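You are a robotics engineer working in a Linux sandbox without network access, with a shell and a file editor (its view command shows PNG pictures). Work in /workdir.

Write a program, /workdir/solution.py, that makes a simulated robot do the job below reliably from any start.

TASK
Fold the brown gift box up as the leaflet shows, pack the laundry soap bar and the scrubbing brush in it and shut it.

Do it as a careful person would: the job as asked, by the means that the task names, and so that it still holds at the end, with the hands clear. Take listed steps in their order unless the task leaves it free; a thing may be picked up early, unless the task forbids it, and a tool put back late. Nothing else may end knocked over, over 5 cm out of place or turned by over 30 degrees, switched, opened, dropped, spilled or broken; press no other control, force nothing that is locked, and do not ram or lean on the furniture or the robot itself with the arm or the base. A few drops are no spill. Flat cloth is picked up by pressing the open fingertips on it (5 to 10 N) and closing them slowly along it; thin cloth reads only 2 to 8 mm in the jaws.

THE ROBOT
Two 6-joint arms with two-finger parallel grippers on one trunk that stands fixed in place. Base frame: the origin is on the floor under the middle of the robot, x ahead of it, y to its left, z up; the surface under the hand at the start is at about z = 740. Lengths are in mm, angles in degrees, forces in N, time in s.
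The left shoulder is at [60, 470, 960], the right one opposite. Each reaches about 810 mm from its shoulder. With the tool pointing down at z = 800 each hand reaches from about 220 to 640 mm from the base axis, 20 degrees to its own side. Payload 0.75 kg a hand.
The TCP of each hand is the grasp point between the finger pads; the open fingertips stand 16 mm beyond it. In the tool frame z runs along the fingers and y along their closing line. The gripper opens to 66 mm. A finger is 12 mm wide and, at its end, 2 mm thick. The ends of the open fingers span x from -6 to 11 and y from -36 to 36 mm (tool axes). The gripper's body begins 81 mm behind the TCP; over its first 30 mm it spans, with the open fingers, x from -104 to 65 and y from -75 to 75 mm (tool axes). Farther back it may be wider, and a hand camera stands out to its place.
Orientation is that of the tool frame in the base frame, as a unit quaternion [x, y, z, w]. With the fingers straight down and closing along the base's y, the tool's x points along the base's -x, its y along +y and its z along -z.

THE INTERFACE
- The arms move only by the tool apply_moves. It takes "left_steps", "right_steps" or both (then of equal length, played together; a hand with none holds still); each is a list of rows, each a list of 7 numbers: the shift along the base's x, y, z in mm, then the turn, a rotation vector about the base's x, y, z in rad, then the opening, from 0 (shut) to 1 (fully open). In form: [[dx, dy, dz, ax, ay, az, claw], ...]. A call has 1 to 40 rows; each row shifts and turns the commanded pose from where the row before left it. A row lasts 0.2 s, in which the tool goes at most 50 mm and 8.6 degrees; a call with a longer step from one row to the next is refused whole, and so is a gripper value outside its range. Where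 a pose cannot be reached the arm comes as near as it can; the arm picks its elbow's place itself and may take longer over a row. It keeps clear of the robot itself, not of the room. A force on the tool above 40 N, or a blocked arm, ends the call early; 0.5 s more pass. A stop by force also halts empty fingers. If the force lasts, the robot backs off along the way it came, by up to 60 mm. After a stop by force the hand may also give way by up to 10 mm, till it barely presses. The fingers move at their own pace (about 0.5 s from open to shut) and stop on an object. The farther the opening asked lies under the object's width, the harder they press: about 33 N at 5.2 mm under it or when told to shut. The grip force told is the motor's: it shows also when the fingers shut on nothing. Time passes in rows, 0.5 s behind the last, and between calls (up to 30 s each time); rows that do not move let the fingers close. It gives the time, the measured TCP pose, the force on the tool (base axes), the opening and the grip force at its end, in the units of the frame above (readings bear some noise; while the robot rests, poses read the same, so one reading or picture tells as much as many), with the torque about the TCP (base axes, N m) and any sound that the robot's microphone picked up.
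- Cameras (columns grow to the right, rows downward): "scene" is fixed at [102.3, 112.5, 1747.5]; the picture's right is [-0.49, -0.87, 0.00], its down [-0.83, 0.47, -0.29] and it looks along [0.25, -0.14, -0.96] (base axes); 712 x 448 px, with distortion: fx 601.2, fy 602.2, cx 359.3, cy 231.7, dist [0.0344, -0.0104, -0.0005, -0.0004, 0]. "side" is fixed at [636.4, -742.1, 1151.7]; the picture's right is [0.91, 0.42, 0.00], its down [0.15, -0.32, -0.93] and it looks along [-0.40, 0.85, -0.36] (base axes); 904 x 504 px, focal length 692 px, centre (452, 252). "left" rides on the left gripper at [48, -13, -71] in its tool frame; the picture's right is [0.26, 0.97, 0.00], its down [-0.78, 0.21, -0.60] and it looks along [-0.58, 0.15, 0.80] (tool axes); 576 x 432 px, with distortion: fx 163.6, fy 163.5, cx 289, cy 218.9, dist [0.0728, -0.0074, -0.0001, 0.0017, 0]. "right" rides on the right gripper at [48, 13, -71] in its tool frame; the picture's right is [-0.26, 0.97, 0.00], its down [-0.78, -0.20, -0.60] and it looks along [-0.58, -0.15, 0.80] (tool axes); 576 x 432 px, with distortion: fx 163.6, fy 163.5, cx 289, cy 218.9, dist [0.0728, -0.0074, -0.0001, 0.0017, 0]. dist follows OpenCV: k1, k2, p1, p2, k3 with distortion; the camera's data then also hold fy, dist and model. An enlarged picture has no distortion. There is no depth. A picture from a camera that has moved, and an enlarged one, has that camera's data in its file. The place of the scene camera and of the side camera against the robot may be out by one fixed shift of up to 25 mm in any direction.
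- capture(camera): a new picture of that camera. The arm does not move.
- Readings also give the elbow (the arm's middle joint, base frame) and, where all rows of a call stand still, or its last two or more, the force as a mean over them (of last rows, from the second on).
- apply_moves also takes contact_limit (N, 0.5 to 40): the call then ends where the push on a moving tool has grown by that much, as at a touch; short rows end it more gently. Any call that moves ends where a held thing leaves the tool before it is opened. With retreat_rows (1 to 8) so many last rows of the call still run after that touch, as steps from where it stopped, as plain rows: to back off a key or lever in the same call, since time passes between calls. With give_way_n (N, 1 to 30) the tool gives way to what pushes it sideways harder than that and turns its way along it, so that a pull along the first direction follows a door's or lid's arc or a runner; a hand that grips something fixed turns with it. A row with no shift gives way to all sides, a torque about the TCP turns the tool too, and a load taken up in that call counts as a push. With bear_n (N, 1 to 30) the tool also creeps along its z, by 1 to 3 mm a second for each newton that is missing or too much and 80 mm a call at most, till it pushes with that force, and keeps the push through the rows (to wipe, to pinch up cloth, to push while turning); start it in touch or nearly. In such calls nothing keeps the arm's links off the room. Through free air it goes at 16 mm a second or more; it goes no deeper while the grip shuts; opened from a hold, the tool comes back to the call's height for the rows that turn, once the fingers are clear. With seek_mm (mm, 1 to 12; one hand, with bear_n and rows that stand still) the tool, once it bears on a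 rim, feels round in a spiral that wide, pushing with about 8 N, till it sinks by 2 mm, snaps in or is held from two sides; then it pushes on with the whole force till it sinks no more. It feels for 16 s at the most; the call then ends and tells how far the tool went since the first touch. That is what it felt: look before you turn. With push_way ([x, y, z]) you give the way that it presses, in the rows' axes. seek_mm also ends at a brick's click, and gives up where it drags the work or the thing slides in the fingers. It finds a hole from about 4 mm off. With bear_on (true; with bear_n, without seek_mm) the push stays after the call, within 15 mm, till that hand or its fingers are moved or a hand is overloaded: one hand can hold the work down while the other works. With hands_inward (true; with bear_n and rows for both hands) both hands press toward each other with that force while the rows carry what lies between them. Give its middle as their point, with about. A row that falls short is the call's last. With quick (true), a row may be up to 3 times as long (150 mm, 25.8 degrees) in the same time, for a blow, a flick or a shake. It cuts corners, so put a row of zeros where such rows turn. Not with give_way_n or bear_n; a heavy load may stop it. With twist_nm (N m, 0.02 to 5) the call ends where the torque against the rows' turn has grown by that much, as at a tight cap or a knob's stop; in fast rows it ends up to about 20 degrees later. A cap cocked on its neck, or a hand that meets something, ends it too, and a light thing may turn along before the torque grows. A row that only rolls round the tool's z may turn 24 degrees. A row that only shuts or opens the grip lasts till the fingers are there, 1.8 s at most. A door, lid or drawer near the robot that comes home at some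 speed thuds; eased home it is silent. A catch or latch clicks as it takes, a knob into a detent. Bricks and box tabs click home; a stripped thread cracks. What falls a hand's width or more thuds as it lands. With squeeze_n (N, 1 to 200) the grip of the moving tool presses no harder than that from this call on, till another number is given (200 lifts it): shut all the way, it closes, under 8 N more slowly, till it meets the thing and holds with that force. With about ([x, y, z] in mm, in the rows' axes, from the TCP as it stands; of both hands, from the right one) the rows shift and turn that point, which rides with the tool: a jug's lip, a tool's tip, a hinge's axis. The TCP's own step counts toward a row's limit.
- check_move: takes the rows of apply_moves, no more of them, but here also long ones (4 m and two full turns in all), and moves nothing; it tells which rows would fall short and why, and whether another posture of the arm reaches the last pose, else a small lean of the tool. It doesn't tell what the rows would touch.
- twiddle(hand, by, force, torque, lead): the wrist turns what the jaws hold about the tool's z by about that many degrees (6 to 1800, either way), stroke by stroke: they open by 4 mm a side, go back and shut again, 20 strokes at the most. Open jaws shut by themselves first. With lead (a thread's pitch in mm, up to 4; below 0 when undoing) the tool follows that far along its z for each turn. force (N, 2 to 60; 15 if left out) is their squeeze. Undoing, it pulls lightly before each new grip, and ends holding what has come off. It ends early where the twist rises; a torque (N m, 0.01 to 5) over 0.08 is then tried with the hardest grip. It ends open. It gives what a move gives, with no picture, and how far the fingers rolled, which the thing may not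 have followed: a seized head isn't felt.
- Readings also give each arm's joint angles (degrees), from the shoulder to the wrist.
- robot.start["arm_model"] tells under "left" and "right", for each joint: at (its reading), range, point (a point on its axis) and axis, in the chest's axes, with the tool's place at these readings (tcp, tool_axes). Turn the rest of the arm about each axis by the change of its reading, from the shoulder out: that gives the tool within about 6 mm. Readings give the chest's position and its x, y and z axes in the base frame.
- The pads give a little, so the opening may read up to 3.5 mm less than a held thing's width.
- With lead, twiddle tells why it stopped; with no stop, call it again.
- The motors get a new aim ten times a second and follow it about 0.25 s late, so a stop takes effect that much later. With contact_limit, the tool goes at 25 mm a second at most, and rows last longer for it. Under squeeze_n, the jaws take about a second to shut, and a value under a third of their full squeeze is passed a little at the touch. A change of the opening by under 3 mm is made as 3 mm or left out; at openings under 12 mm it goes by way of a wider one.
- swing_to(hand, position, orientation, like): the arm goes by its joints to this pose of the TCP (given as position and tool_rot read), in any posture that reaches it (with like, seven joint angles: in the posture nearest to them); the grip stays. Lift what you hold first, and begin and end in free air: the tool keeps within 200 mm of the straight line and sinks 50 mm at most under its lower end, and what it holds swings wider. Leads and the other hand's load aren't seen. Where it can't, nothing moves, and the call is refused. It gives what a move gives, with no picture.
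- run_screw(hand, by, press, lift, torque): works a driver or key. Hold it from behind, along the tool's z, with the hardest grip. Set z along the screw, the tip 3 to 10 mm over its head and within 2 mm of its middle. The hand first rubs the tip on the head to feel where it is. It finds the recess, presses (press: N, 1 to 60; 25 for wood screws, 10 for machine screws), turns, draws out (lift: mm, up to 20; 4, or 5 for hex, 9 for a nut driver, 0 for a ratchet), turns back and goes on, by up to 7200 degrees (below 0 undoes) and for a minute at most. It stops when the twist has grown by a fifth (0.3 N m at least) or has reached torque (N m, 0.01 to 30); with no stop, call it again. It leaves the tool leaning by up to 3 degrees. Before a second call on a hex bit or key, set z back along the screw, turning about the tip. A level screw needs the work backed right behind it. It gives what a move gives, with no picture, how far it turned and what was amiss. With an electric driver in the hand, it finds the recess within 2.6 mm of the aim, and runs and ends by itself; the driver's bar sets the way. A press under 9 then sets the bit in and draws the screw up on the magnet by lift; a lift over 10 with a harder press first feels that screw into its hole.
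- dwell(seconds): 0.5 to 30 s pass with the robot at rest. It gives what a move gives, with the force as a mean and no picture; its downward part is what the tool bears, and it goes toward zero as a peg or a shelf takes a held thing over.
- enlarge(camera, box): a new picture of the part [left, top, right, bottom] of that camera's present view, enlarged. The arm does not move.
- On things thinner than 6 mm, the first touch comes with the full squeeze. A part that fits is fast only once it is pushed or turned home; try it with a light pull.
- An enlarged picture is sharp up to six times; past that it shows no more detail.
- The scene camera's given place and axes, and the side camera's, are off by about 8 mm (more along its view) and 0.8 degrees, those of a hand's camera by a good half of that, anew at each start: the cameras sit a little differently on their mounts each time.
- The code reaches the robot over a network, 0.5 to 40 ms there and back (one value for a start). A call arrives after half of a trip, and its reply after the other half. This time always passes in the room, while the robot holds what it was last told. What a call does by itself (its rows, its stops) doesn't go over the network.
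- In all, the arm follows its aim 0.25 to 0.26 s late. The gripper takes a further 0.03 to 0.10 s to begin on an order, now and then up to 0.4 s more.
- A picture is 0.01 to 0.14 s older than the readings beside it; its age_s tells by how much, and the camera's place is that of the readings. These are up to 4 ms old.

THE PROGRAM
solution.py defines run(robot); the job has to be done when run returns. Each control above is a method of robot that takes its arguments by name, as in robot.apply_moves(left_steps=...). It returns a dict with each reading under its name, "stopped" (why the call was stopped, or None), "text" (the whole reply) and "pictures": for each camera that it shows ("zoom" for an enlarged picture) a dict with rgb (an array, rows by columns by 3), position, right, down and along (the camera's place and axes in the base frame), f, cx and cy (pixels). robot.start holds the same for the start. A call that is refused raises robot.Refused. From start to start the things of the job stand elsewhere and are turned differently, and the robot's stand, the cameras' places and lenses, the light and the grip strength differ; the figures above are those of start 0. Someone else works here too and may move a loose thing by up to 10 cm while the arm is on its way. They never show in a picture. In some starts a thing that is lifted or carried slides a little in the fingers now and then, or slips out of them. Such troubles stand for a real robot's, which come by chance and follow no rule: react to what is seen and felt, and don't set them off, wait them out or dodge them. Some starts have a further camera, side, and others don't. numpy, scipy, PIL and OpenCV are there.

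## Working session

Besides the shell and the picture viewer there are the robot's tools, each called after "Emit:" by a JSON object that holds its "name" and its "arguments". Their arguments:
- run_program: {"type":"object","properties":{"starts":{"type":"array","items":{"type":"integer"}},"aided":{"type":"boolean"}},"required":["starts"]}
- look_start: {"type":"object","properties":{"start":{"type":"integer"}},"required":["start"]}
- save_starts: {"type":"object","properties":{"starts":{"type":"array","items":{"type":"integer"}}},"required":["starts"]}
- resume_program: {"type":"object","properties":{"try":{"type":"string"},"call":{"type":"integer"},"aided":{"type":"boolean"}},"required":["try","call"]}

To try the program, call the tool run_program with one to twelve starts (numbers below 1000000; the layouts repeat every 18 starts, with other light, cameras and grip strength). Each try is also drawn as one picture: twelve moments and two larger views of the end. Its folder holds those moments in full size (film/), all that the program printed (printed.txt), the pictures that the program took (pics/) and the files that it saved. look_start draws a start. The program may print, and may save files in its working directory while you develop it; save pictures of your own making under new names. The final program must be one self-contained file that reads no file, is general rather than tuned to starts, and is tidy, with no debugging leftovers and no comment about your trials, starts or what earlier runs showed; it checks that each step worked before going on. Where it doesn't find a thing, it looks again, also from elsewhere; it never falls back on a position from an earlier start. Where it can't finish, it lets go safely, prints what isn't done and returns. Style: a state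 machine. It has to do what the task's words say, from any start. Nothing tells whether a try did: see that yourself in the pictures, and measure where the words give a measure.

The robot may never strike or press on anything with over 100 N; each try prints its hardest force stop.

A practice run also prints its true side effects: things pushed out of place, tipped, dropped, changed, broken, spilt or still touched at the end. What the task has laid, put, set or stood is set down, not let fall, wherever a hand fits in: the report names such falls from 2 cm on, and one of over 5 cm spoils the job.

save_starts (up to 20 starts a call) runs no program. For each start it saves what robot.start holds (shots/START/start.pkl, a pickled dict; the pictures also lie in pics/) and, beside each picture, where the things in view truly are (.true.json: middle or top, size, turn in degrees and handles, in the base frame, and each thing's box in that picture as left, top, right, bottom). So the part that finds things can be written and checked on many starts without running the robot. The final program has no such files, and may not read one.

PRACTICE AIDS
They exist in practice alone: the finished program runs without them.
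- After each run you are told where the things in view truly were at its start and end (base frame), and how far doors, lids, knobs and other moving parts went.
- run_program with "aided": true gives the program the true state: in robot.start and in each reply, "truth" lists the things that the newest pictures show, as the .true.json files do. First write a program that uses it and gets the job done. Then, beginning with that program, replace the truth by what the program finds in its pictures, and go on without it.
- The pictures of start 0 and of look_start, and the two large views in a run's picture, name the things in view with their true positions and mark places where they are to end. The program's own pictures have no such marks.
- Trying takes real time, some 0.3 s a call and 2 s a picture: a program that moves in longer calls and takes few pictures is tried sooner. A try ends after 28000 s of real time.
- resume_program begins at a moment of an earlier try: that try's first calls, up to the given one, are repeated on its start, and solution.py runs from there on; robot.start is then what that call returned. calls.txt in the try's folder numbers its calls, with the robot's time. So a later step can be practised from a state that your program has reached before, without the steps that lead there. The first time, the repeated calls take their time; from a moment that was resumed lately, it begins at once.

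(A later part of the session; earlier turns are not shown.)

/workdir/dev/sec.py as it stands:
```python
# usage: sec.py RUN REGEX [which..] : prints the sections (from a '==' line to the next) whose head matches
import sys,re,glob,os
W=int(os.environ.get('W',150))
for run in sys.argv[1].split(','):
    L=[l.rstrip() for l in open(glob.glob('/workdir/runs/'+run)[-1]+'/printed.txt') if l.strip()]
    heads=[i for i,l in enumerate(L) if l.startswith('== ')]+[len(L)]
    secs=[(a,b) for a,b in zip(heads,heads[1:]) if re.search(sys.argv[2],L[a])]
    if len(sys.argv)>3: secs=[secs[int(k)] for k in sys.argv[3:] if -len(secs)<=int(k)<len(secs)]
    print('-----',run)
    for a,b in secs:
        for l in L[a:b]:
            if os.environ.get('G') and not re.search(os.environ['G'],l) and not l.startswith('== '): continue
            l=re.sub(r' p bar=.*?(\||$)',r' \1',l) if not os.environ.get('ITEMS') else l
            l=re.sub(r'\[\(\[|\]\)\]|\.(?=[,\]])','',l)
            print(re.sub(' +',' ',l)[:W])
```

```bash
cd /workdir; cat src/m7_job.py src/m8_states.py
```

```text
# ---------------------------------------------------------------- what is still to be folded

def across_from(side):
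    return grid(-PANELS[side].out[0] * np.array([20, 45, 70]), (-100, -50, 0, 50, 100))


def ears_of(side):
    return [ear for ear in EARS if PANELS[ear].parent == side]


def short_of(angles, name, goal, kind):
    """Whether a crease needs a step of this kind. The goal is eased once the step has been repeated."""
    return angles[name] < goal - 2.5 * max(0, angles.get((kind, name), 0) - 1)


def side_steps(angles):
    steps = []
    for name in SIDES:
        if angles[name] < 5:
            steps.append(Nick(name, angles, (-40, 0, 40)))
        elif short_of(angles, name, 83, Fold) and max(angles[ear] for ear in ears_of(name)) < 30:
            steps.append(Fold(name, angles, (-50, 0, 50), across_from(name)))
    return steps


def ear_steps(angles):
    steps = []
    for side in SIDES:
        ears = [TuckEar(ear, angles) for ear in ears_of(side) if short_of(angles, ear, 80, TuckEar)]
        steps += ears or [StandSide(side, angles, across_from(side))] * short_of(angles, side, 83, StandSide)
    return steps


def front_steps(angles):
    if angles["front wall"] > 82 and sum(angles[name] for name in ROLL) > 258:
        return [] if angles["tabs"] else [PressTabs(angles)]
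    if angles["front wall"] > 30:
        leaning = [side for side in SIDES if short_of(angles, side, 83, StandSide)]
        return [StandSide(side, angles, across_from(side)) for side in leaning] or [RollOver(angles)]
    if edge_of("inner wall", angles)[2] > 6:
        return [RaiseFront(angles)]
    return [Nick("inner wall", angles, (-15, 0, 15))]


def lid_edge_steps(angles):
    steps, angles = [], {**angles, "back wall": 0.0, "lid": 0.0}
    for name in (*WINGS, "lid flap"):
        out = PANELS[name].out
        offsets = np.array([210.0, 222.0, 235.0]) * out[0] if name in WINGS else (-40, 0, 40)
        if angles[name] < 5:
            steps.append(Nick(name, angles, offsets))
        elif name in WINGS and short_of(angles, name, 88, Fold):
            spots = grid(-out[0] * np.array([0, 25, 50, 72]), (185, 215, 245))
            steps.append(Fold(name, angles, offsets, spots, top=175.0, press=22.0))
        elif short_of(angles, name, 42, Fold):
            steps.append(Fold(name, angles, offsets, grid((-60, -30, 0, 30, 60), (192, 207, 222)), top=104.0, press=0.0))
    return steps


def back_steps(angles):
    return [RaiseBack(angles)] if angles["back wall"] + angles["lid"] < 20 else []


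def pack_steps(angles):
    return [Pack(name, angles) for name in SIZES if not angles[name]]


def lid_steps(angles):
    return [ShutLid(angles)] if angles["back wall"] + angles["lid"] < 170 else []


STAGES = [side_steps, ear_steps, front_steps, lid_edge_steps, back_steps, pack_steps, lid_steps]


def steps_ahead(stage, angles):
    """The steps that will be needed in this stage and the next ones, each with its weight in choosing a place."""
    ahead, stages = [], STAGES[STAGES.index(stage):]
    for weight, wanted in zip((1.0, 0.3, 0.3) if stage is back_steps else (1.0, 0.3), stages):
        while steps := wanted(angles):
            ahead += [(step, weight) for step in steps]
            for step in steps:
                angles = {**angles, **step.result}
    return ahead


def lookout(hand, target, distance):
    """A pose in which the hand's camera has a point on the table well in view, from the side of its own shoulder."""
    heading = (target - SHOULDER[hand]) * (1, 1, 0)
    lean = np.degrees(np.arcsin(np.clip((np.linalg.norm(heading) - 215) / (distance + WRIST_TO_TCP), 0.1, 0.72)))
    ahead = unit(heading) * sind(lean) - Z * cosd(lean)
    tcp = target - ahead * distance
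    tcp -= unit(heading) * max(0, np.linalg.norm((tcp - ahead * WRIST_TO_TCP - SHOULDER[hand])[:2]) - 500)
    return Pose(tcp, tool_axes(ahead, np.cross(Z, heading)), 0.0)


class Job:
    def __init__(self, robot):
        self.rig, self.sight = Rig(robot), Sight()
        self.world = self.scene = self.load = None
        self.doubtful, self.failed_looks = [], 0
        self.done = {"tabs": 0, **dict.fromkeys(SIZES, 0)}

    def view(self, source, picture=None):
        rig = self.rig
        view = View(source, picture or rig.picture(source), rig.reading(source) if source in HANDS else None)
        view.camera = self.sight.camera(view)
        balls = [arm_balls(hand, *vars(rig.pose(hand)).values()) for hand in HANDS]
        blocks = [(Frame(np.eye(3), np.zeros(3)), *map(np.array, PLATFORM))]
        if self.load:
            corners = block(self.load.name)
            blocks.append((self.load.frame(rig), corners.min(0) - 6, corners.max(0) + 6))
        view.mask(np.vstack(balls), np.tile(ARM_RADII, 2), blocks)
        return view

    def close_up(self):
        """An enlarged view of the box from the scene camera."""
        size = np.array(self.scene.maps.shape[1::-1])
        pixels = self.scene.project(self.world.box(np.vstack(slabs(self.world.angles))))
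        half = max(np.ptp(pixels, axis=0) / size * 0.5 + 0.07)
        if half > 0.42:
            return self.view("scene")
        middle = np.clip((pixels.min(0) + pixels.max(0)) / 2, half * size, (1 - half) * size)
        return self.view("scene", self.rig.enlarged("scene", [*(middle - half * size), *(middle + half * size)]))

    def adopt(self):
        """Takes over what the sight has made of the last views."""
        for name in ROLL if self.done["tabs"] else ():
            self.sight.assume_angle(name, 90.0, 0.5)
        self.world = replace(self.world, box=self.sight.box, angles={**self.sight.angles, **self.done})
        for hand in HANDS:
            self.rig.recalibrate(self.sight.calibration(hand))

    def grounds(self, views):
        """The views laid onto the table, less the box and, where they are known, the leaflet and the floor."""
        world, grounds = self.world, [Ground(view) for view in views]
        for ground in grounds:
            ground.leave_out([world.box(corners) for corners in slabs(world.angles)])
            if world.edge:
                ground.leave_out([world.leaflet(LEAFLET)], 16)
                ground.known &= (ground.cells - world.edge.origin[:2]) @ world.edge.rot[:2, 0] > 0
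        return grounds

    def see_room(self, views):
        """Finds the table's edge and the leaflet."""
        world, near = self.world, self.world.box.flat()
        world.edge = None
        grounds = self.grounds(views)
        world.edge, world.ends = find_table(grounds)
        world.leaflet = find_leaflet(grounds, world.edge, near)[1]

    def unpacked(self):
        return [name for name in SIZES if not self.done[name]]

    def see_things(self, views):
        grounds = self.grounds(views)
        for name in self.unpacked():
            fit, frame = find_thing(name, grounds, self.world.box.flat(), 700)
            if fit > 0.36:
                self.world.things[name] = frame

    def first_look(self):
        views = [self.view(source, self.rig.robot.start["pictures"][source]) for source in ("scene", *HANDS)]
        for view in views[1:]:
            self.sight.see_fingers(view)
        self.sight.search_box(views, np.array([400.0, 0.0, 0.0]), 450, 180)
        self.sight.refine(views, rounds=9)
        self.scene, self.world = views[0], World(self.sight.box, None, None, {}, self.sight.angles)
        self.adopt()
        self.see_room(views)
        self.see_things(views)

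    def look_round(self, target, distance):
        """Draws both hands back to where their cameras see a point. After a failure they look from elsewhere."""
        aside = 70 * turn(Z, 130 * self.failed_looks)[:, 0] * bool(self.failed_looks)
        travel(self.rig, self.world, {hand: lookout(hand, target + aside, distance + 50 * (self.failed_looks % 2)) for hand in HANDS})
        return [*map(self.view, HANDS)]

    def survey(self, wide=False):
        """Looks at the box with the hands' cameras and the scene camera, and returns the views."""
        world, doubtful, wide = self.world, self.doubtful, wide or self.failed_looks > 0
        corners = [corners for name, corners in zip(PANELS, slabs(world.angles)) if name in doubtful or not doubtful]
        views = self.look_round(world.box(np.vstack(corners).mean(0) * (0.7, 0.7, 0)), 420 if wide else 300)
        views.insert(0, self.view("scene") if wide else self.close_up())
        self.failed_looks += 1
        self.sight.track(views, doubtful)
        self.doubtful, self.failed_looks = [], 0
        self.adopt()
        self.see_things(views)
        return views

    def look_for(self, name):
        """Looks for a loose thing that is not where it was, over one part of the table after another."""
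        for target in ((420, -280), (420, 280), (600, -100), (300, 0)):
            self.see_things([*self.look_round(np.array([*target, TABLE_Z]), 400), self.view("scene")])
            if name in self.world.things:
                return
        raise Trouble(f"the {name} is not to be seen")

    def glance(self, hands, slid=1.0):
        """Makes sure from close by that the box is where it was, and learns how the hands stand to it."""
        views = [self.view(hand) for hand in hands]
        self.sight.loosen(slid)
        for doubt in (2.5, 6.0):
            for hand in hands:
                self.sight.loosen_arm(hand, doubt)
            if self.sight.try_refine(views):
                self.adopt()
                return self.world.box
        raise Trouble("the box is not where it was")

    def expect(self, angles, doubt=6.0):
        for name, angle in angles.items():
            if name in CREASES:
                self.sight.assume_angle(name, angle, doubt)
            else:
                self.done[name] = angle
        self.adopt()

    def expect_box(self, place, doubt):
        self.sight.assume(Sight.PART["box"], place, (doubt / 2, doubt / 2, doubt / 5))

    def spot(self, name, hand):
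        """Looks at a loose thing from above it, and makes sure that it is still where it was."""
        before = self.world.things.pop(name).flat()
        fit, frame = find_thing(name, self.grounds([self.view(hand)]), before, 130)
        if fit < 0.3:
            raise Trouble(f"the {name} is no longer there")
        place = frame.flat()
        place[2] = before[2] + wrap(2 * (place[2] - before[2])) / 2
        self.world.things[name] = on_table(place)
        if np.hypot(*(place - before)[:2]) > 20 or abs(place[2] - before[2]) > 15:
            raise Trouble(f"the {name} has been moved")

    def parked(self, hand):
        return Pose(*arm_forward(hand, PARKED[hand])[:2], 0.0)

    def carry_out(self, step, plan):
        goals = step.approach(plan, self.world)
        travel(self.rig, self.world, {OTHER[plan.hand]: self.parked(OTHER[plan.hand]), **goals})
        self.rig.settle(*goals, within=3, tries=1)
        step.look(self, plan)
        self.doubtful = [name for name in step.result if name in CREASES]
        self.world.failed += tuple(goals.items())
        step.perform(self, plan)
        self.expect({**step.result, (type(step), step.name): self.done.get((type(step), step.name), 0) + 1})
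        self.survey()
        if step.worked(self.world.angles):
            self.world.failed = ()

    def withdraw(self):
        """Takes the load off both hands, and draws them back and up from whatever they touch."""
        rig, paths = self.rig, {}
        if self.load and self.load.is_held(rig):
            self.load.put_back(self)
        self.load = None
        for hand in HANDS:
            here = rig.pose(hand)
            if here.tcp[2] < TABLE_Z + 170:
                here = here.opened(min(JAW, here.width + 10) if here.width > 2 else 0)
                back = here.shifted(Z * 12 - here.rot[:, 2] * 30)
                paths[hand] = [here, here, back, back.shifted(Z * 70)]
        if paths:
            rig.move(paths, step=15, squeeze_n=200)

    def recover(self):
        self.withdraw()
        self.survey()

    def move_box(self, goal):
        for _ in range(3):
            off = self.world.box.flat() - goal
            if np.hypot(*off[:2]) < 14 and abs(wrap(off[2])) < 5 or not (move := plan_move(self.world, goal)):
                return
            self.carry_out(*move)

    def clear_away(self, within):
        """Takes away one of the loose things that lie this near to the work. False if there is none that can be."""
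        near = [name for name, frame in self.world.things.items() if from_work(frame.origin) < within]
        for name in sorted(near, key=lambda name: not within_grasp(name, self.world)):
            if not within_grasp(name, self.world) and (move := plan_fetch(name, self.world)):
                self.carry_out(*move)
            if move := plan_park(name, self.world):
                self.carry_out(*move)
                return True
        return False

    def make_way(self, stage, steps):
        """Moves the box to where one of the steps can be done, or else a loose thing that is in the way."""
        later = steps_ahead(stage, self.world.angles)
        place = choose_place(self.world, steps, later, EASY)
        if place is None and stage is not pack_steps and self.clear_away(360):
            return
        if place is None and (place := choose_place(self.world, steps, later, BEARABLE - 0.2)) is None:
            raise Trouble("no place on the table suits the next step")
        self.move_box(place)

    def advance(self, stage):
        """Does one step of a stage, or something that makes one possible. True once the stage is complete."""
        steps = stage(self.world.angles)
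        plans = [(plan, step) for step in steps if (plan := best_plan(step, self.world)) and plan.cost < BEARABLE]
        loose = [step.name for step in steps if isinstance(step, Pack)]
        if plans:
            plan, step = min(plans, key=lambda pair: pair[0].cost)
            self.carry_out(step, plan)
        elif missing := [name for name in loose if name not in self.world.things]:
            self.look_for(missing[0])
        elif loose and not any(within_grasp(name, self.world) for name in loose):
            if not (move := plan_fetch(loose[0], self.world)):
                raise Trouble(f"the {loose[0]} is out of reach")
            self.carry_out(*move)
        elif steps:
            self.make_way(stage, steps)
        return not steps


# ---------------------------------------------------------------- the state machine

class State(enum.Enum):
    LOOK = "find the box, the soap bar and the brush"
    CLEAR = "make room for the work"
    SIDES = "raise the sides"
    EARS = "turn the ears in"
    FRONT = "roll the front wall over the ears and lock its tabs"
    LID_EDGES = "fold the lid's wings and flap"
    BACK = "raise the back wall"
    PACK = "pack the soap bar and the brush"
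    SHUT = "shut the lid"
    CHECK = "see that the lid stays shut"
    DONE = "end"
    RECOVER = "draw the hands back and look again"
    GIVE_UP = "let go and tell what is not done"


AGENDA = list(State)[:list(State).index(State.DONE) + 1]
STAGE_OF = dict(zip(AGENDA[2:], STAGES))


class Machine:
    """Goes through the agenda. Each turn does one step and looks at its outcome; a trouble leads by way of RECOVER."""
    MOST_TURNS = 30
    MOST_TROUBLES = 10

    def __init__(self, job):
        self.job, self.state, self.task = job, State.LOOK, State.LOOK
        self.turns, self.troubles = collections.Counter(), collections.Counter()
        self.last_trouble = None

    def onward(self):
        return AGENDA[AGENDA.index(self.state) + 1]

    def look(self):
        if not self.job.world:
            self.job.first_look()
        views = self.job.survey(wide=True)
        self.job.see_room(views)
        self.job.see_things(views)
        for name in SIZES:
            if name not in self.job.world.things:
                self.job.look_for(name)
        return self.onward()

    def clear(self):
        return self.state if self.troubles[self.state] < 4 and self.job.clear_away(250) else self.onward()

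    def work(self):
        return self.onward() if self.job.advance(STAGE_OF[self.state]) else self.state

    def check(self):
        self.job.rig.wait(5)
        self.job.survey()
        return State.SHUT if lid_steps(self.job.world.angles) else self.onward()

    def recover(self):
        self.job.withdraw()
        self.job.survey()
        return self.task

    def turn(self):
        """Handles the present state, and returns the next."""
        handlers = {State.LOOK: self.look, State.CLEAR: self.clear, State.CHECK: self.check, State.RECOVER: self.recover}
        if self.state is not State.RECOVER:
            self.task = self.state
        self.turns[self.task] += 1
        if self.turns[self.task] > self.MOST_TURNS or self.troubles[self.task] > self.MOST_TROUBLES:
            return State.GIVE_UP
        try:
            return handlers.get(self.state, self.work)()
        except (Trouble, ValueError, LookupError) as trouble:
            self.note_trouble(trouble)
            return State.RECOVER if self.job.world else State.LOOK

    def note_trouble(self, trouble):
        self.troubles[self.task] += 1
        self.last_trouble = trouble

    def give_up(self):
        try:
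            self.job.withdraw()
        except Trouble as trouble:
            print(f"The hands could not be drawn back: {trouble}")
        left = "; ".join(state.value for state in AGENDA[AGENDA.index(self.task):-1])
        print(f"Not done: {left}. Last trouble: {self.last_trouble or 'the steps had no effect'}")

    def run(self):
        while self.state not in (State.DONE, State.GIVE_UP):
            self.state = self.turn()
        if self.state is State.GIVE_UP:
            self.give_up()
        else:
            print("The box is folded, packed and shut.")


def run(robot):
    Machine(Job(robot)).run()
```

```bash
cd /workdir; cat src/m3_plan.py
```

```text
# ---------------------------------------------------------------- planning

SIZES = {"soap bar": np.array([105.0, 48.0, 28.0]), "brush": np.array([100.0, 44.0, 31.0])}
LEAFLET = np.array([(x, y, z) for x, z in ((0, 0), (90, 285)) for y in (-215, 215)], float)
LOW_JOINTS = np.array([-170.0, -95.0, 8.0, -160.0, 16.0, -162.0])
HIGH_JOINTS = np.array([170.0, 66.0, 165.0, 160.0, 120.0, 162.0])
LONGEST_STRETCH = 585.0
HOVER = 90.0
BODY_BERTH = 33.0  # the arms refuse to come nearer to the robot's body
TRIFLING, EASY, BEARABLE = 1.2, 3.0, 4.0  # costs of plans
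PARKED = {"left": np.array([12.0, -25.0, 115.0, 0.0, 80.0, 0.0]), "right": np.array([12.0, -25.0, 115.0, 0.0, 80.0, 0.0])}


@dataclass
class World:
    """What is known of the room. The x of `edge` and of `leaflet` points away from the robot."""
    box: Frame
    edge: Frame
    leaflet: Frame
    things: dict
    angles: dict
    ends: tuple = (-np.inf, np.inf)  # of the table, along the y of `edge`
    failed: tuple = ()  # hands and poses from which a step went wrong

    def distance(self, points, skip=(), berth=BODY_BERTH):
        """Distance from points to the robot's platform and trunk (less a berth), the leaflet and the loose things."""
        nearest = np.minimum(cuboid_distance(points, *PLATFORM), np.hypot(points[..., 0], points[..., 1]) - TRUNK_RADIUS) - berth
        local = self.leaflet.inverse()(points)
        nearest = np.minimum(nearest, np.maximum(0.3 * local[..., 2] - 0.95 * local[..., 0], abs(local[..., 1]) - 260))
        for name, frame in self.things.items():
            if name not in skip:
                size = SIZES[name]
                nearest = np.minimum(nearest, cuboid_distance(frame.inverse()(points), size * (-0.5, -0.5, 0),
                                                              size * (0.5, 0.5, 1)))
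        return nearest

    def room(self, points):
        """Distance from points to anything but the arms."""
        to_box = box_distance(self.box.inverse()(points), self.angles)
        return np.minimum(np.minimum(self.distance(points), to_box), points[..., 2] - TABLE_Z)


@dataclass
class Way:
    """One way in which a hand may do its part of a step, as key poses in the box frame."""
    cost: float
    keys: list
    style: object = None


class Choice:
    """Ways with equally many key poses, less those that would run into the table or the box."""

    def __init__(self, ways, stages, touched=()):
        tcp = np.array([[key.tcp for key in way.keys] for way in ways])
        rot = np.array([[key.rot for key in way.keys] for way in ways])
        width = np.array([[key.width for key in way.keys] for way in ways])
        balls = hand_balls(tcp, rot, width)
        fingers, body = balls[..., :FINGER_COUNT, :], balls[..., FINGER_COUNT:, :]
        room = (body[..., 2] - HAND_RADII[FINGER_COUNT:]).min((1, 2)) - 8
        for key, angles in stages:
            room = np.minimum(room, (box_distance(body[:, key], angles) - HAND_RADII[FINGER_COUNT:]).min(1) - 8)
            room = np.minimum(room, (box_distance(fingers[:, key], angles, touched) - HAND_RADII[:FINGER_COUNT]).min(1))
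        keep = np.flatnonzero(room > 0)
        self.ways = [ways[i] for i in keep]
        self.tcp, self.rot, self.width = tcp[keep], rot[keep], width[keep]
        self.cost = np.array([way.cost for way in self.ways]) + np.maximum(0, 1 - room[keep] / 6)

    def within_reach(self, hand, world, touched=()):
        """The numbers of the ways that this arm can go, with their costs and the arm's spheres."""
        tcp, rot = world.box(self.tcp), world.box.rot @ self.rot
        q, stretch, _, _ = arm_inverse(hand, tcp, rot)
        slack = np.minimum(q - LOW_JOINTS, HIGH_JOINTS - q).min((1, 2))
        stretch = stretch.max(1)
        smooth = abs(np.diff(q, axis=1)).max((1, 2)) < 120
        found = np.flatnonzero((slack > 0) & (stretch < LONGEST_STRETCH) & smooth)
        balls = arm_balls(hand, tcp[found], rot[found], self.width[found])
        room = (world.distance(balls, touched) - ARM_RADII).min((1, 2))
        cost = (self.cost[found] + np.maximum(0, 1 - slack[found] / 15) + np.maximum(0, stretch[found] - 545) / 40
                + np.maximum(0, 1 - room / 30))
        for who, pose in world.failed:
            alike = (np.linalg.norm(tcp[found, 0] - pose.tcp, axis=1) < 12) & (abs(rot[found, 0] - pose.rot).max((1, 2)) < 0.12)
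            cost += 0.7 * alike * (who == hand)
        free = room > 8
        return found[free], cost[free], balls[free]


@functools.cache
def tool_turns(leans, azimuths, rolls):
    """Orientations of the tool that point down, upright or leaning, each with its lean."""
    return [(lean, tool_axes(turn(Z, azimuth) @ (sind(lean), 0, -cosd(lean)), Y) @ turn(Z, roll))
            for lean in leans for azimuth in range(0, 360, azimuths if lean else 360) for roll in range(0, 360, rolls)]


def anchor_ways(spots, leans=(0, 15, 28, 40), azimuths=30, rolls=45):
    """Shut fingers that press on one of these spots."""
    return [Way((lean / 35) ** 2, [tip_at(spot + Z * (HOVER - 20), rot), tip_at(spot, rot)], spot)
            for spot in spots for lean, rot in tool_turns(leans, azimuths, rolls)]


@dataclass
class Plan:
    """Which hand works in which way, and how the other one holds the box meanwhile."""
    cost: float
    hand: str
    way: Way
    anchor: Way = None


def crowding(gaps):
    """What it costs that the arms come this near to each other."""
    return np.where(gaps > 12, np.maximum(0, 45 - gaps) / 15, np.inf)


def best_plan(step, world, enough=0.0):
    """The cheapest plan for a step, or the first whose cost is low enough, or None."""
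    best = None
    for hand in HANDS:
        numbers, costs, balls = step.work.within_reach(hand, world, step.touched)
        if len(numbers) and step.anchors:
            holds, hold_costs, hold_balls = step.anchors.within_reach(OTHER[hand], world, step.touched)
            spots = np.array([step.anchors.ways[i].style for i in holds]).reshape(-1, 3)
            hold_costs = hold_costs + np.where(world.edge.inverse()(world.box(spots))[:, 0] > 25, 0, np.inf)
        for i in np.argsort(costs)[:12]:
            way = step.work.ways[numbers[i]]
            bound = best.cost if best else 12.0
            if costs[i] >= bound or (cost := costs[i] + step.surcharge(hand, way, world)) >= bound:
                continue
            if not step.anchors:
                best = Plan(cost, hand, way)
                continue
            totals = cost + hold_costs + step.anchor_cost(way, spots)
            order = np.argsort(totals)
            for first in range(0, len(order), 60):
                some = order[first:first + 60]
                if totals[some[0]] >= bound:
                    break
                hovering, pressing = hold_balls[some, 0], hold_balls[some, 1]
                paid = totals[some] + crowding(np.minimum(arm_gap(balls[i, [0, -1]], hovering), arm_gap(balls[i], pressing)))
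                if paid.min() < bound:
                    bound = paid.min()
                    best = Plan(bound, hand, way, step.anchors.ways[holds[some[paid.argmin()]]])
            if best and best.cost <= enough:
                return best
    return best


def plan_cost(step, world):
    plan = best_plan(step, world, enough=TRIFLING)
    return max(TRIFLING, plan.cost) if plan and plan.cost < BEARABLE else 2 * BEARABLE


def joint_line(hand, start, end, count):
    """Poses along a straight line between two sets of joint angles and openings."""
    return [posed(hand, q) for q in np.linspace(start, end, count)]


def find_route(world, starts, goals, busy, laden):
    """Pairs of postures through which both arms get from their starts to their goals without touching anything."""
    stops = {}
    for hand in HANDS:
        raised = [pose.shifted(Z * 110) for pose in (starts[hand], goals[hand])]
        stops[hand] = [posture(hand, starts[hand]), posture(hand, goals[hand]), np.append(PARKED[hand], goals[hand].width)]
        stops[hand] += [posture(hand, pose) for pose in raised if arm_inverse(hand, pose.tcp, pose.rot)[1] < 600]
        if hand == busy:
            del stops[hand][2:]

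    @functools.cache
    def sweep(hand, a, b):
        poses = joint_line(hand, stops[hand][a], stops[hand][b], 16)
        balls = np.array([arm_balls(hand, pose.tcp, pose.rot, pose.width) for pose in poses])
        room = (world.room(balls) - ARM_RADII).min(1)
        if hand == laden:
            load = np.array([pose.tip() + np.outer((-32, 0, 32), pose.rot[:, 0]) for pose in poses])
            room = np.minimum(room, world.room(load).min(1) - 28)
        return balls, room

    def is_free(here, there):
        (left, left_room), (right, right_room) = (sweep(hand, a, b) for hand, a, b in zip(HANDS, here, there))
        between = np.array([arm_gap(one, other[None])[0] for one, other in zip(left, right)])
        return all(room.min() > min(30, room[0] - 4, room[-1] - 4) and room[1:-1].min() > min(8, room[0] - 4)
                   for room in (left_room, right_room, between))

    def duration(here, there):
        return 15 + max(abs(stops[hand][a] - stops[hand][b])[:6].max() for hand, a, b in zip(HANDS, here, there))

    pairs = list(itertools.product(*(range(len(stops[hand])) for hand in HANDS)))
    queue, reached = [(0.0, [(0, 0)])], set()
    while queue:
        time, route = heapq.heappop(queue)
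        if route[-1] in reached or (len(route) > 1 and not is_free(*route[-2:])):
            continue
        if route[-1] == (1, 1):
            return [{hand: stops[hand][i] for hand, i in zip(HANDS, pair)} for pair in route]
        reached.add(route[-1])
        for pair in pairs:
            heapq.heappush(queue, (time + duration(route[-1], pair), route + [pair]))
    raise Trouble("no free way for the arms")


def travel(rig, world, goals, busy=None, laden=None):
    """Takes the hands through free air to their goals. A hand without one comes back if it makes way; a busy one stays."""
    starts = {hand: rig.pose(hand) if hand == busy else rig.aim[hand] for hand in HANDS}
    route = find_route(world, starts, {**starts, **goals}, busy, laden)
    paths = {hand: [] for hand in HANDS if hand != busy}
    for here, there in zip(route, route[1:]):
        count = 1
        for hand in paths:
            poses = joint_line(hand, here[hand], there[hand], 9)
            for a, b in zip(poses, poses[1:]):
                spin = np.degrees(np.linalg.norm(to_rotvec(b.rot @ a.rot.T)))
                count = max(count, 8 * np.linalg.norm(b.tcp - a.tcp) / 42, 8 * spin / 7.8)
        for hand in paths:
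            paths[hand] += joint_line(hand, here[hand], there[hand], int(count) + 2)[1:]
    rig.move(paths, step=25.0 if laden else 49.0, angle=8.5)
```

```bash
cd /workdir; cat dev/harness.py
```

```text
# ================= dev harness (real sight, truth only for printing) =================
import pickle, base64, time as _time
np.set_printoptions(precision=1, suppress=True, linewidth=200)
I = lambda v: ','.join(f'{x:.0f}' for x in v)
SHORT = {k: ''.join(w[0] for w in k.split()) for k in CREASES}
SAVED = None

class DevRig(Rig):
    def __init__(s, robot):
        s.T = {}; s.fresh = set(); s.shots = []; s.log = []; s.aim = {}; s.calls = -1
        super().__init__(robot); s.take(robot.start)
    def take(s, r):
        for t in r.get('truth') or []: s.T[t['name'].replace('brown gift box ', '')] = t
        if r.get('truth'): s.fresh = {t['name'].replace('brown gift box ', '') for t in r['truth']}
        s.calls += 1
        if 'left_position' in r:
            for l in r['text'].split('\n'):
                if not l.startswith(('stop', 't:', 'left_', 'right_', 'chest', 'left joints allow', 'right joints allow')): print('   NOTE', l[:200])
        s.log.append(({h: (p.tcp, p.rot) for h, p in s.aim.items()}, {k: v for k, v in r.items() if k != 'pictures'}))
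        return super().take(r)
    def true_box(s):
        b = s.T['brown gift box']; return on_table([*b['centre'][:2], b['yaw']])
    def true_angles(s): return {k: s.T[k]['now'] if k in s.T else 0.0 for k in CREASES}
    told = {}
    def brief(s, changes=False):
        if not s.T: return f"t={s.reply['t']:.0f} #{s.calls}"
        b = s.T['brown gift box']; old, s.told = s.told, s.true_angles()
        return f"t={s.reply['t']:.0f} #{s.calls} ({b['centre'][0]:.0f},{b['centre'][1]:.0f},{b['yaw']:.0f}{'^%d' % b['tilt'] if b['tilt'] else ''}) " + ' '.join(f"{SHORT[k]}={v:.{int(abs(v) < 9)}f}{'' if k in s.fresh else '?'}" for k, v in s.true_angles().items() if (abs(v - old.get(k, 0)) if changes else abs(v)) > 0.6) + s.items(changes)
    lay = {}
    def items(s, changes):
        old, s.lay = s.lay, {k[-5:]: I([*v['centre'], v['yaw'], v['tilt']]) for k, v in s.T.items() if k in ('laundry soap bar', 'scrubbing brush')}
        return ''.join(f' {k}={v}' for k, v in s.lay.items() if v != old.get(k) or not changes)
    def zoom(s, c, X, half):
        p = s.cams[c]
        d = np.asarray(X, float) - p['position']; z = d @ p['along']
        u = p['cx'] + p['f'] * (d @ p['right']) / z; v = p['cy'] + p['f'] * (d @ p['down']) / z
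        H, W = p['rgb'].shape[:2]; a = half * p['f'] / z; b = a * H / W
        u = np.clip(u, a, W - a); v = np.clip(v, b, H - b)
        s.enlarged(c, [max(0, u - a), max(0, v - b), min(W, u + a), min(H, v + b)])

class DevJob(Job):
    verbose = True; plan = None; task = 'LOOK'
    def __init__(s, robot):
        super().__init__(robot); s.rig = DevRig(robot); s.marks = {}; s.shots = []; s.pending = []
        s.rig.cams = dict(robot.start.get('pictures', {}))
        if SAVED:
            d = pickle.loads(base64.b64decode(SAVED)); P = lambda t: Pose(*t); F = lambda t: Frame(*t)
            s.sight.state, s.sight.cov = d['sight']; r = s.rig; r.calls = d['calls']; r.lead = d['lead']
            r.calibration = {h: s.sight.calibration(h) for h in HANDS}
            r.aim = {h: P(d['aim'][h]) for h in HANDS}; r.sent = {h: P(d['sent'][h]) for h in HANDS}
            s.world = World(s.sight.box, F(d['edge']), F(d['leaflet']), {k: F(v) for k, v in d['things'].items()}, s.sight.angles, d.get('ends', (-600, 600)))
            r.cams = {c: {**p, 'rgb': np.zeros(p['rgb'], np.uint8)} for c, p in d['cams'].items()}
            s.scene = View('scene', r.cams['scene']); s.scene.camera = s.sight.camera(s.scene); vars(s).update(d.get('more', {})); r.heard = d.get('heard', '')
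            s.done = {(k if isinstance(k, str) else (globals()[k[0]], k[1])): v for k, v in s.done.items()}; s.adopt()
    def state(s):
        r, w, U = s.rig, s.world, lambda o: tuple(vars(o).values())
        return dict(sight=(s.sight.state.copy(), s.sight.cov.copy()), calls=r.calls, lead=dict(r.lead), aim={h: U(r.aim[h]) for h in HANDS}, sent={h: U(r.sent[h]) for h in HANDS},
                    edge=U(w.edge), ends=w.ends, leaflet=U(w.leaflet), things={k: U(v) for k, v in w.things.items()}, cams={c: {**p, 'rgb': p['rgb'].shape} for c, p in r.cams.items() if c not in HANDS},
                    more=dict(done={(k if isinstance(k, str) else (k[0].__name__, k[1])): v for k, v in s.done.items()}, task=s.task), heard='click' * ('click' in r.heard))
    def mark(s): s.marks[s.rig.calls] = s.state()
    def view(s, source, picture=None):
        picture = picture or s.rig.picture(source)
        ok, png = cv2.imencode('.png', picture['rgb'])
        s.pending.append((source, {**picture, 'rgb': png}, {k: v for k, v in s.rig.reply.items() if k not in ('pictures', 'truth', 'text')}))
        s.before = (s.sight.state.copy(), s.sight.cov.copy())
        return super().view(source, picture)
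    def seen(s, tag, doubtful=()):
        s.shots.append(dict(tag=tag, views=s.pending, before=s.before, after=s.sight.state.copy(), doubtful=list(doubtful), truth=dict(s.rig.T), calls=s.rig.calls)); s.pending = []
        if not s.rig.T: return ' '.join([I(s.sight.state[:3]), *[f'{SHORT[k]}={v:.0f}' for k, v in s.sight.angles.items() if abs(v) > 2]])
        d = s.sight.state[:3] - s.rig.true_box().flat(); d[2] = wrap(d[2]); T = s.rig.true_angles()
        return f'err {I(d)} ' + ' '.join(f'{SHORT[k]}{v - T[k]:+.0f}' for k, v in s.sight.angles.items() if abs(v - T[k]) > 3.5 and k in s.rig.fresh)
    def survey(s, **k):
        doubtful = list(s.doubtful)
        try: return super().survey(**k)
        finally: print('   done', s.rig.brief(not s.verbose), '|', s.seen('survey', doubtful)); s.mark()
    def glance(s, hands, **k):
        try: return super().glance(hands, **k)
        finally:
            e = s.seen('glance')
            if s.verbose: print('   glance', e)
    def note(s, tag):
        if not s.verbose: return
        rig, h = s.rig, s.plan.hand; inv = s.world.box.inverse()
        print("  ", tag, "tip", I(inv(rig.pose(h).tip(getattr(s.plan.way.style, 'finger', 0)))), 'F', I(inv.rot @ rig.effort(h)), 'A', I(inv(rig.pose(OTHER[h]).tip())), 'F', I(inv.rot @ rig.effort(OTHER[h])), rig.brief(True).split(' p bar')[0])
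    def carry_out(s, step, plan):
        s.plan = plan; k = plan.way.keys[1]
        print('==', type(step).__name__, step.name, plan.hand, f'cost {plan.cost:.1f}', *(['z', I(k.rot[:, 2] * 10), 'tip', I(k.tip()), *(['anchor', I(plan.anchor.style), I(plan.anchor.keys[1].rot[:, 2] * 10)] if plan.anchor else [])] if s.verbose else []))
        super().carry_out(step, plan)
    def move_box(s, goal):
        print('== Move to', I(goal), f'cpu {_time.process_time():.0f}'); super().move_box(np.array(goal, float))
    def spot(s, name, hand):
        try: super().spot(name, hand)
        finally:
            s.seen('spot'); t = [v for k, v in s.rig.T.items() if name in k]
            print('   spot', I(s.world.things[name].flat()) if name in s.world.things else None, 'true', *[I([*v['centre'], v['yaw']]) for v in t])
    def see_room(s, views): super().see_room(views); s.room()
    def room(s):
        w = s.world; print('   edge', I(w.edge.flat()), I(w.ends), 'leaflet', I(w.leaflet.flat()), *[f'{k} {I(v.flat())}' for k, v in w.things.items()])

class DevMachine(Machine):
    until = State.DONE; MOST_TROUBLES = 4
    def __init__(s, job):
        super().__init__(job); s.state = s.task = State[job.task]
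    def turn(s):
        if s.state is s.until: return State.DONE
        if s.state is not s.task and s.state is not State.RECOVER: print('####', s.state.name, s.job.rig.brief(), f'cpu {_time.process_time():.0f}')
        if s.state is not State.RECOVER: s.job.task = s.state.name
        return super().turn()
    def note_trouble(s, e):
        super().note_trouble(e); print('   TROUBLE', str(e)[:110], s.job.rig.brief(True))
        if not isinstance(e, Trouble):
            import traceback; print(traceback.format_exc()[-700:])

def main(job): DevMachine(job).run()

def run(robot):
    job = DevJob(robot)
    try: main(job)
    except Exception:
        import traceback; print(traceback.format_exc()[-900:])
    finally:
        print('END', job.rig.brief()); print(' ' * 2600)
        for n, o in (('log', job.rig.log), ('shots', job.shots), ('marks', job.marks)): pickle.dump(o, open(n + '.pkl', 'wb'))
```

```bash
cd /workdir; W=230 python3 dev/sec.py 068 'ShutLid' 2>&1 | cut -c1-230 | head -150
```

```text
Traceback (most recent call last):
  File "/workdir/dev/sec.py", line 5, in <module>
    L=[l.rstrip() for l in open(glob.glob('/workdir/runs/'+run)[-1]+'/printed.txt') if l.strip()]
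                                ~~~~~~~~~~~~~~~~~~~~~~~~~~~~~~~^^^^
IndexError: list index out of range
```

```bash
cd /workdir; cat dev/sec.py; ls runs | tail -12
```

```text
# usage: sec.py RUN REGEX [which..] : prints the sections (from a '==' line to the next) whose head matches
import sys,re,glob,os
W=int(os.environ.get('W',150))
for run in sys.argv[1].split(','):
    L=[l.rstrip() for l in open(glob.glob('/workdir/runs/'+run)[-1]+'/printed.txt') if l.strip()]
    heads=[i for i,l in enumerate(L) if l.startswith('== ')]+[len(L)]
    secs=[(a,b) for a,b in zip(heads,heads[1:]) if re.search(sys.argv[2],L[a])]
    if len(sys.argv)>3: secs=[secs[int(k)] for k in sys.argv[3:] if -len(secs)<=int(k)<len(secs)]
    print('-----',run)
    for a,b in secs:
        for l in L[a:b]:
            if os.environ.get('G') and not re.search(os.environ['G'],l) and not l.startswith('== '): continue
            l=re.sub(r' p bar=.*?(\||$)',r' \1',l) if not os.environ.get('ITEMS') else l
            l=re.sub(r'\[\(\[|\]\)\]|\.(?=[,\]])','',l)
            print(re.sub(' +',' ',l)[:W])
067_start5
067_start6
067_start8
067_start9
068_start0
068_start1
068_start11
068_start12
068_start14
068_start17
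068_start3
068_start8
```

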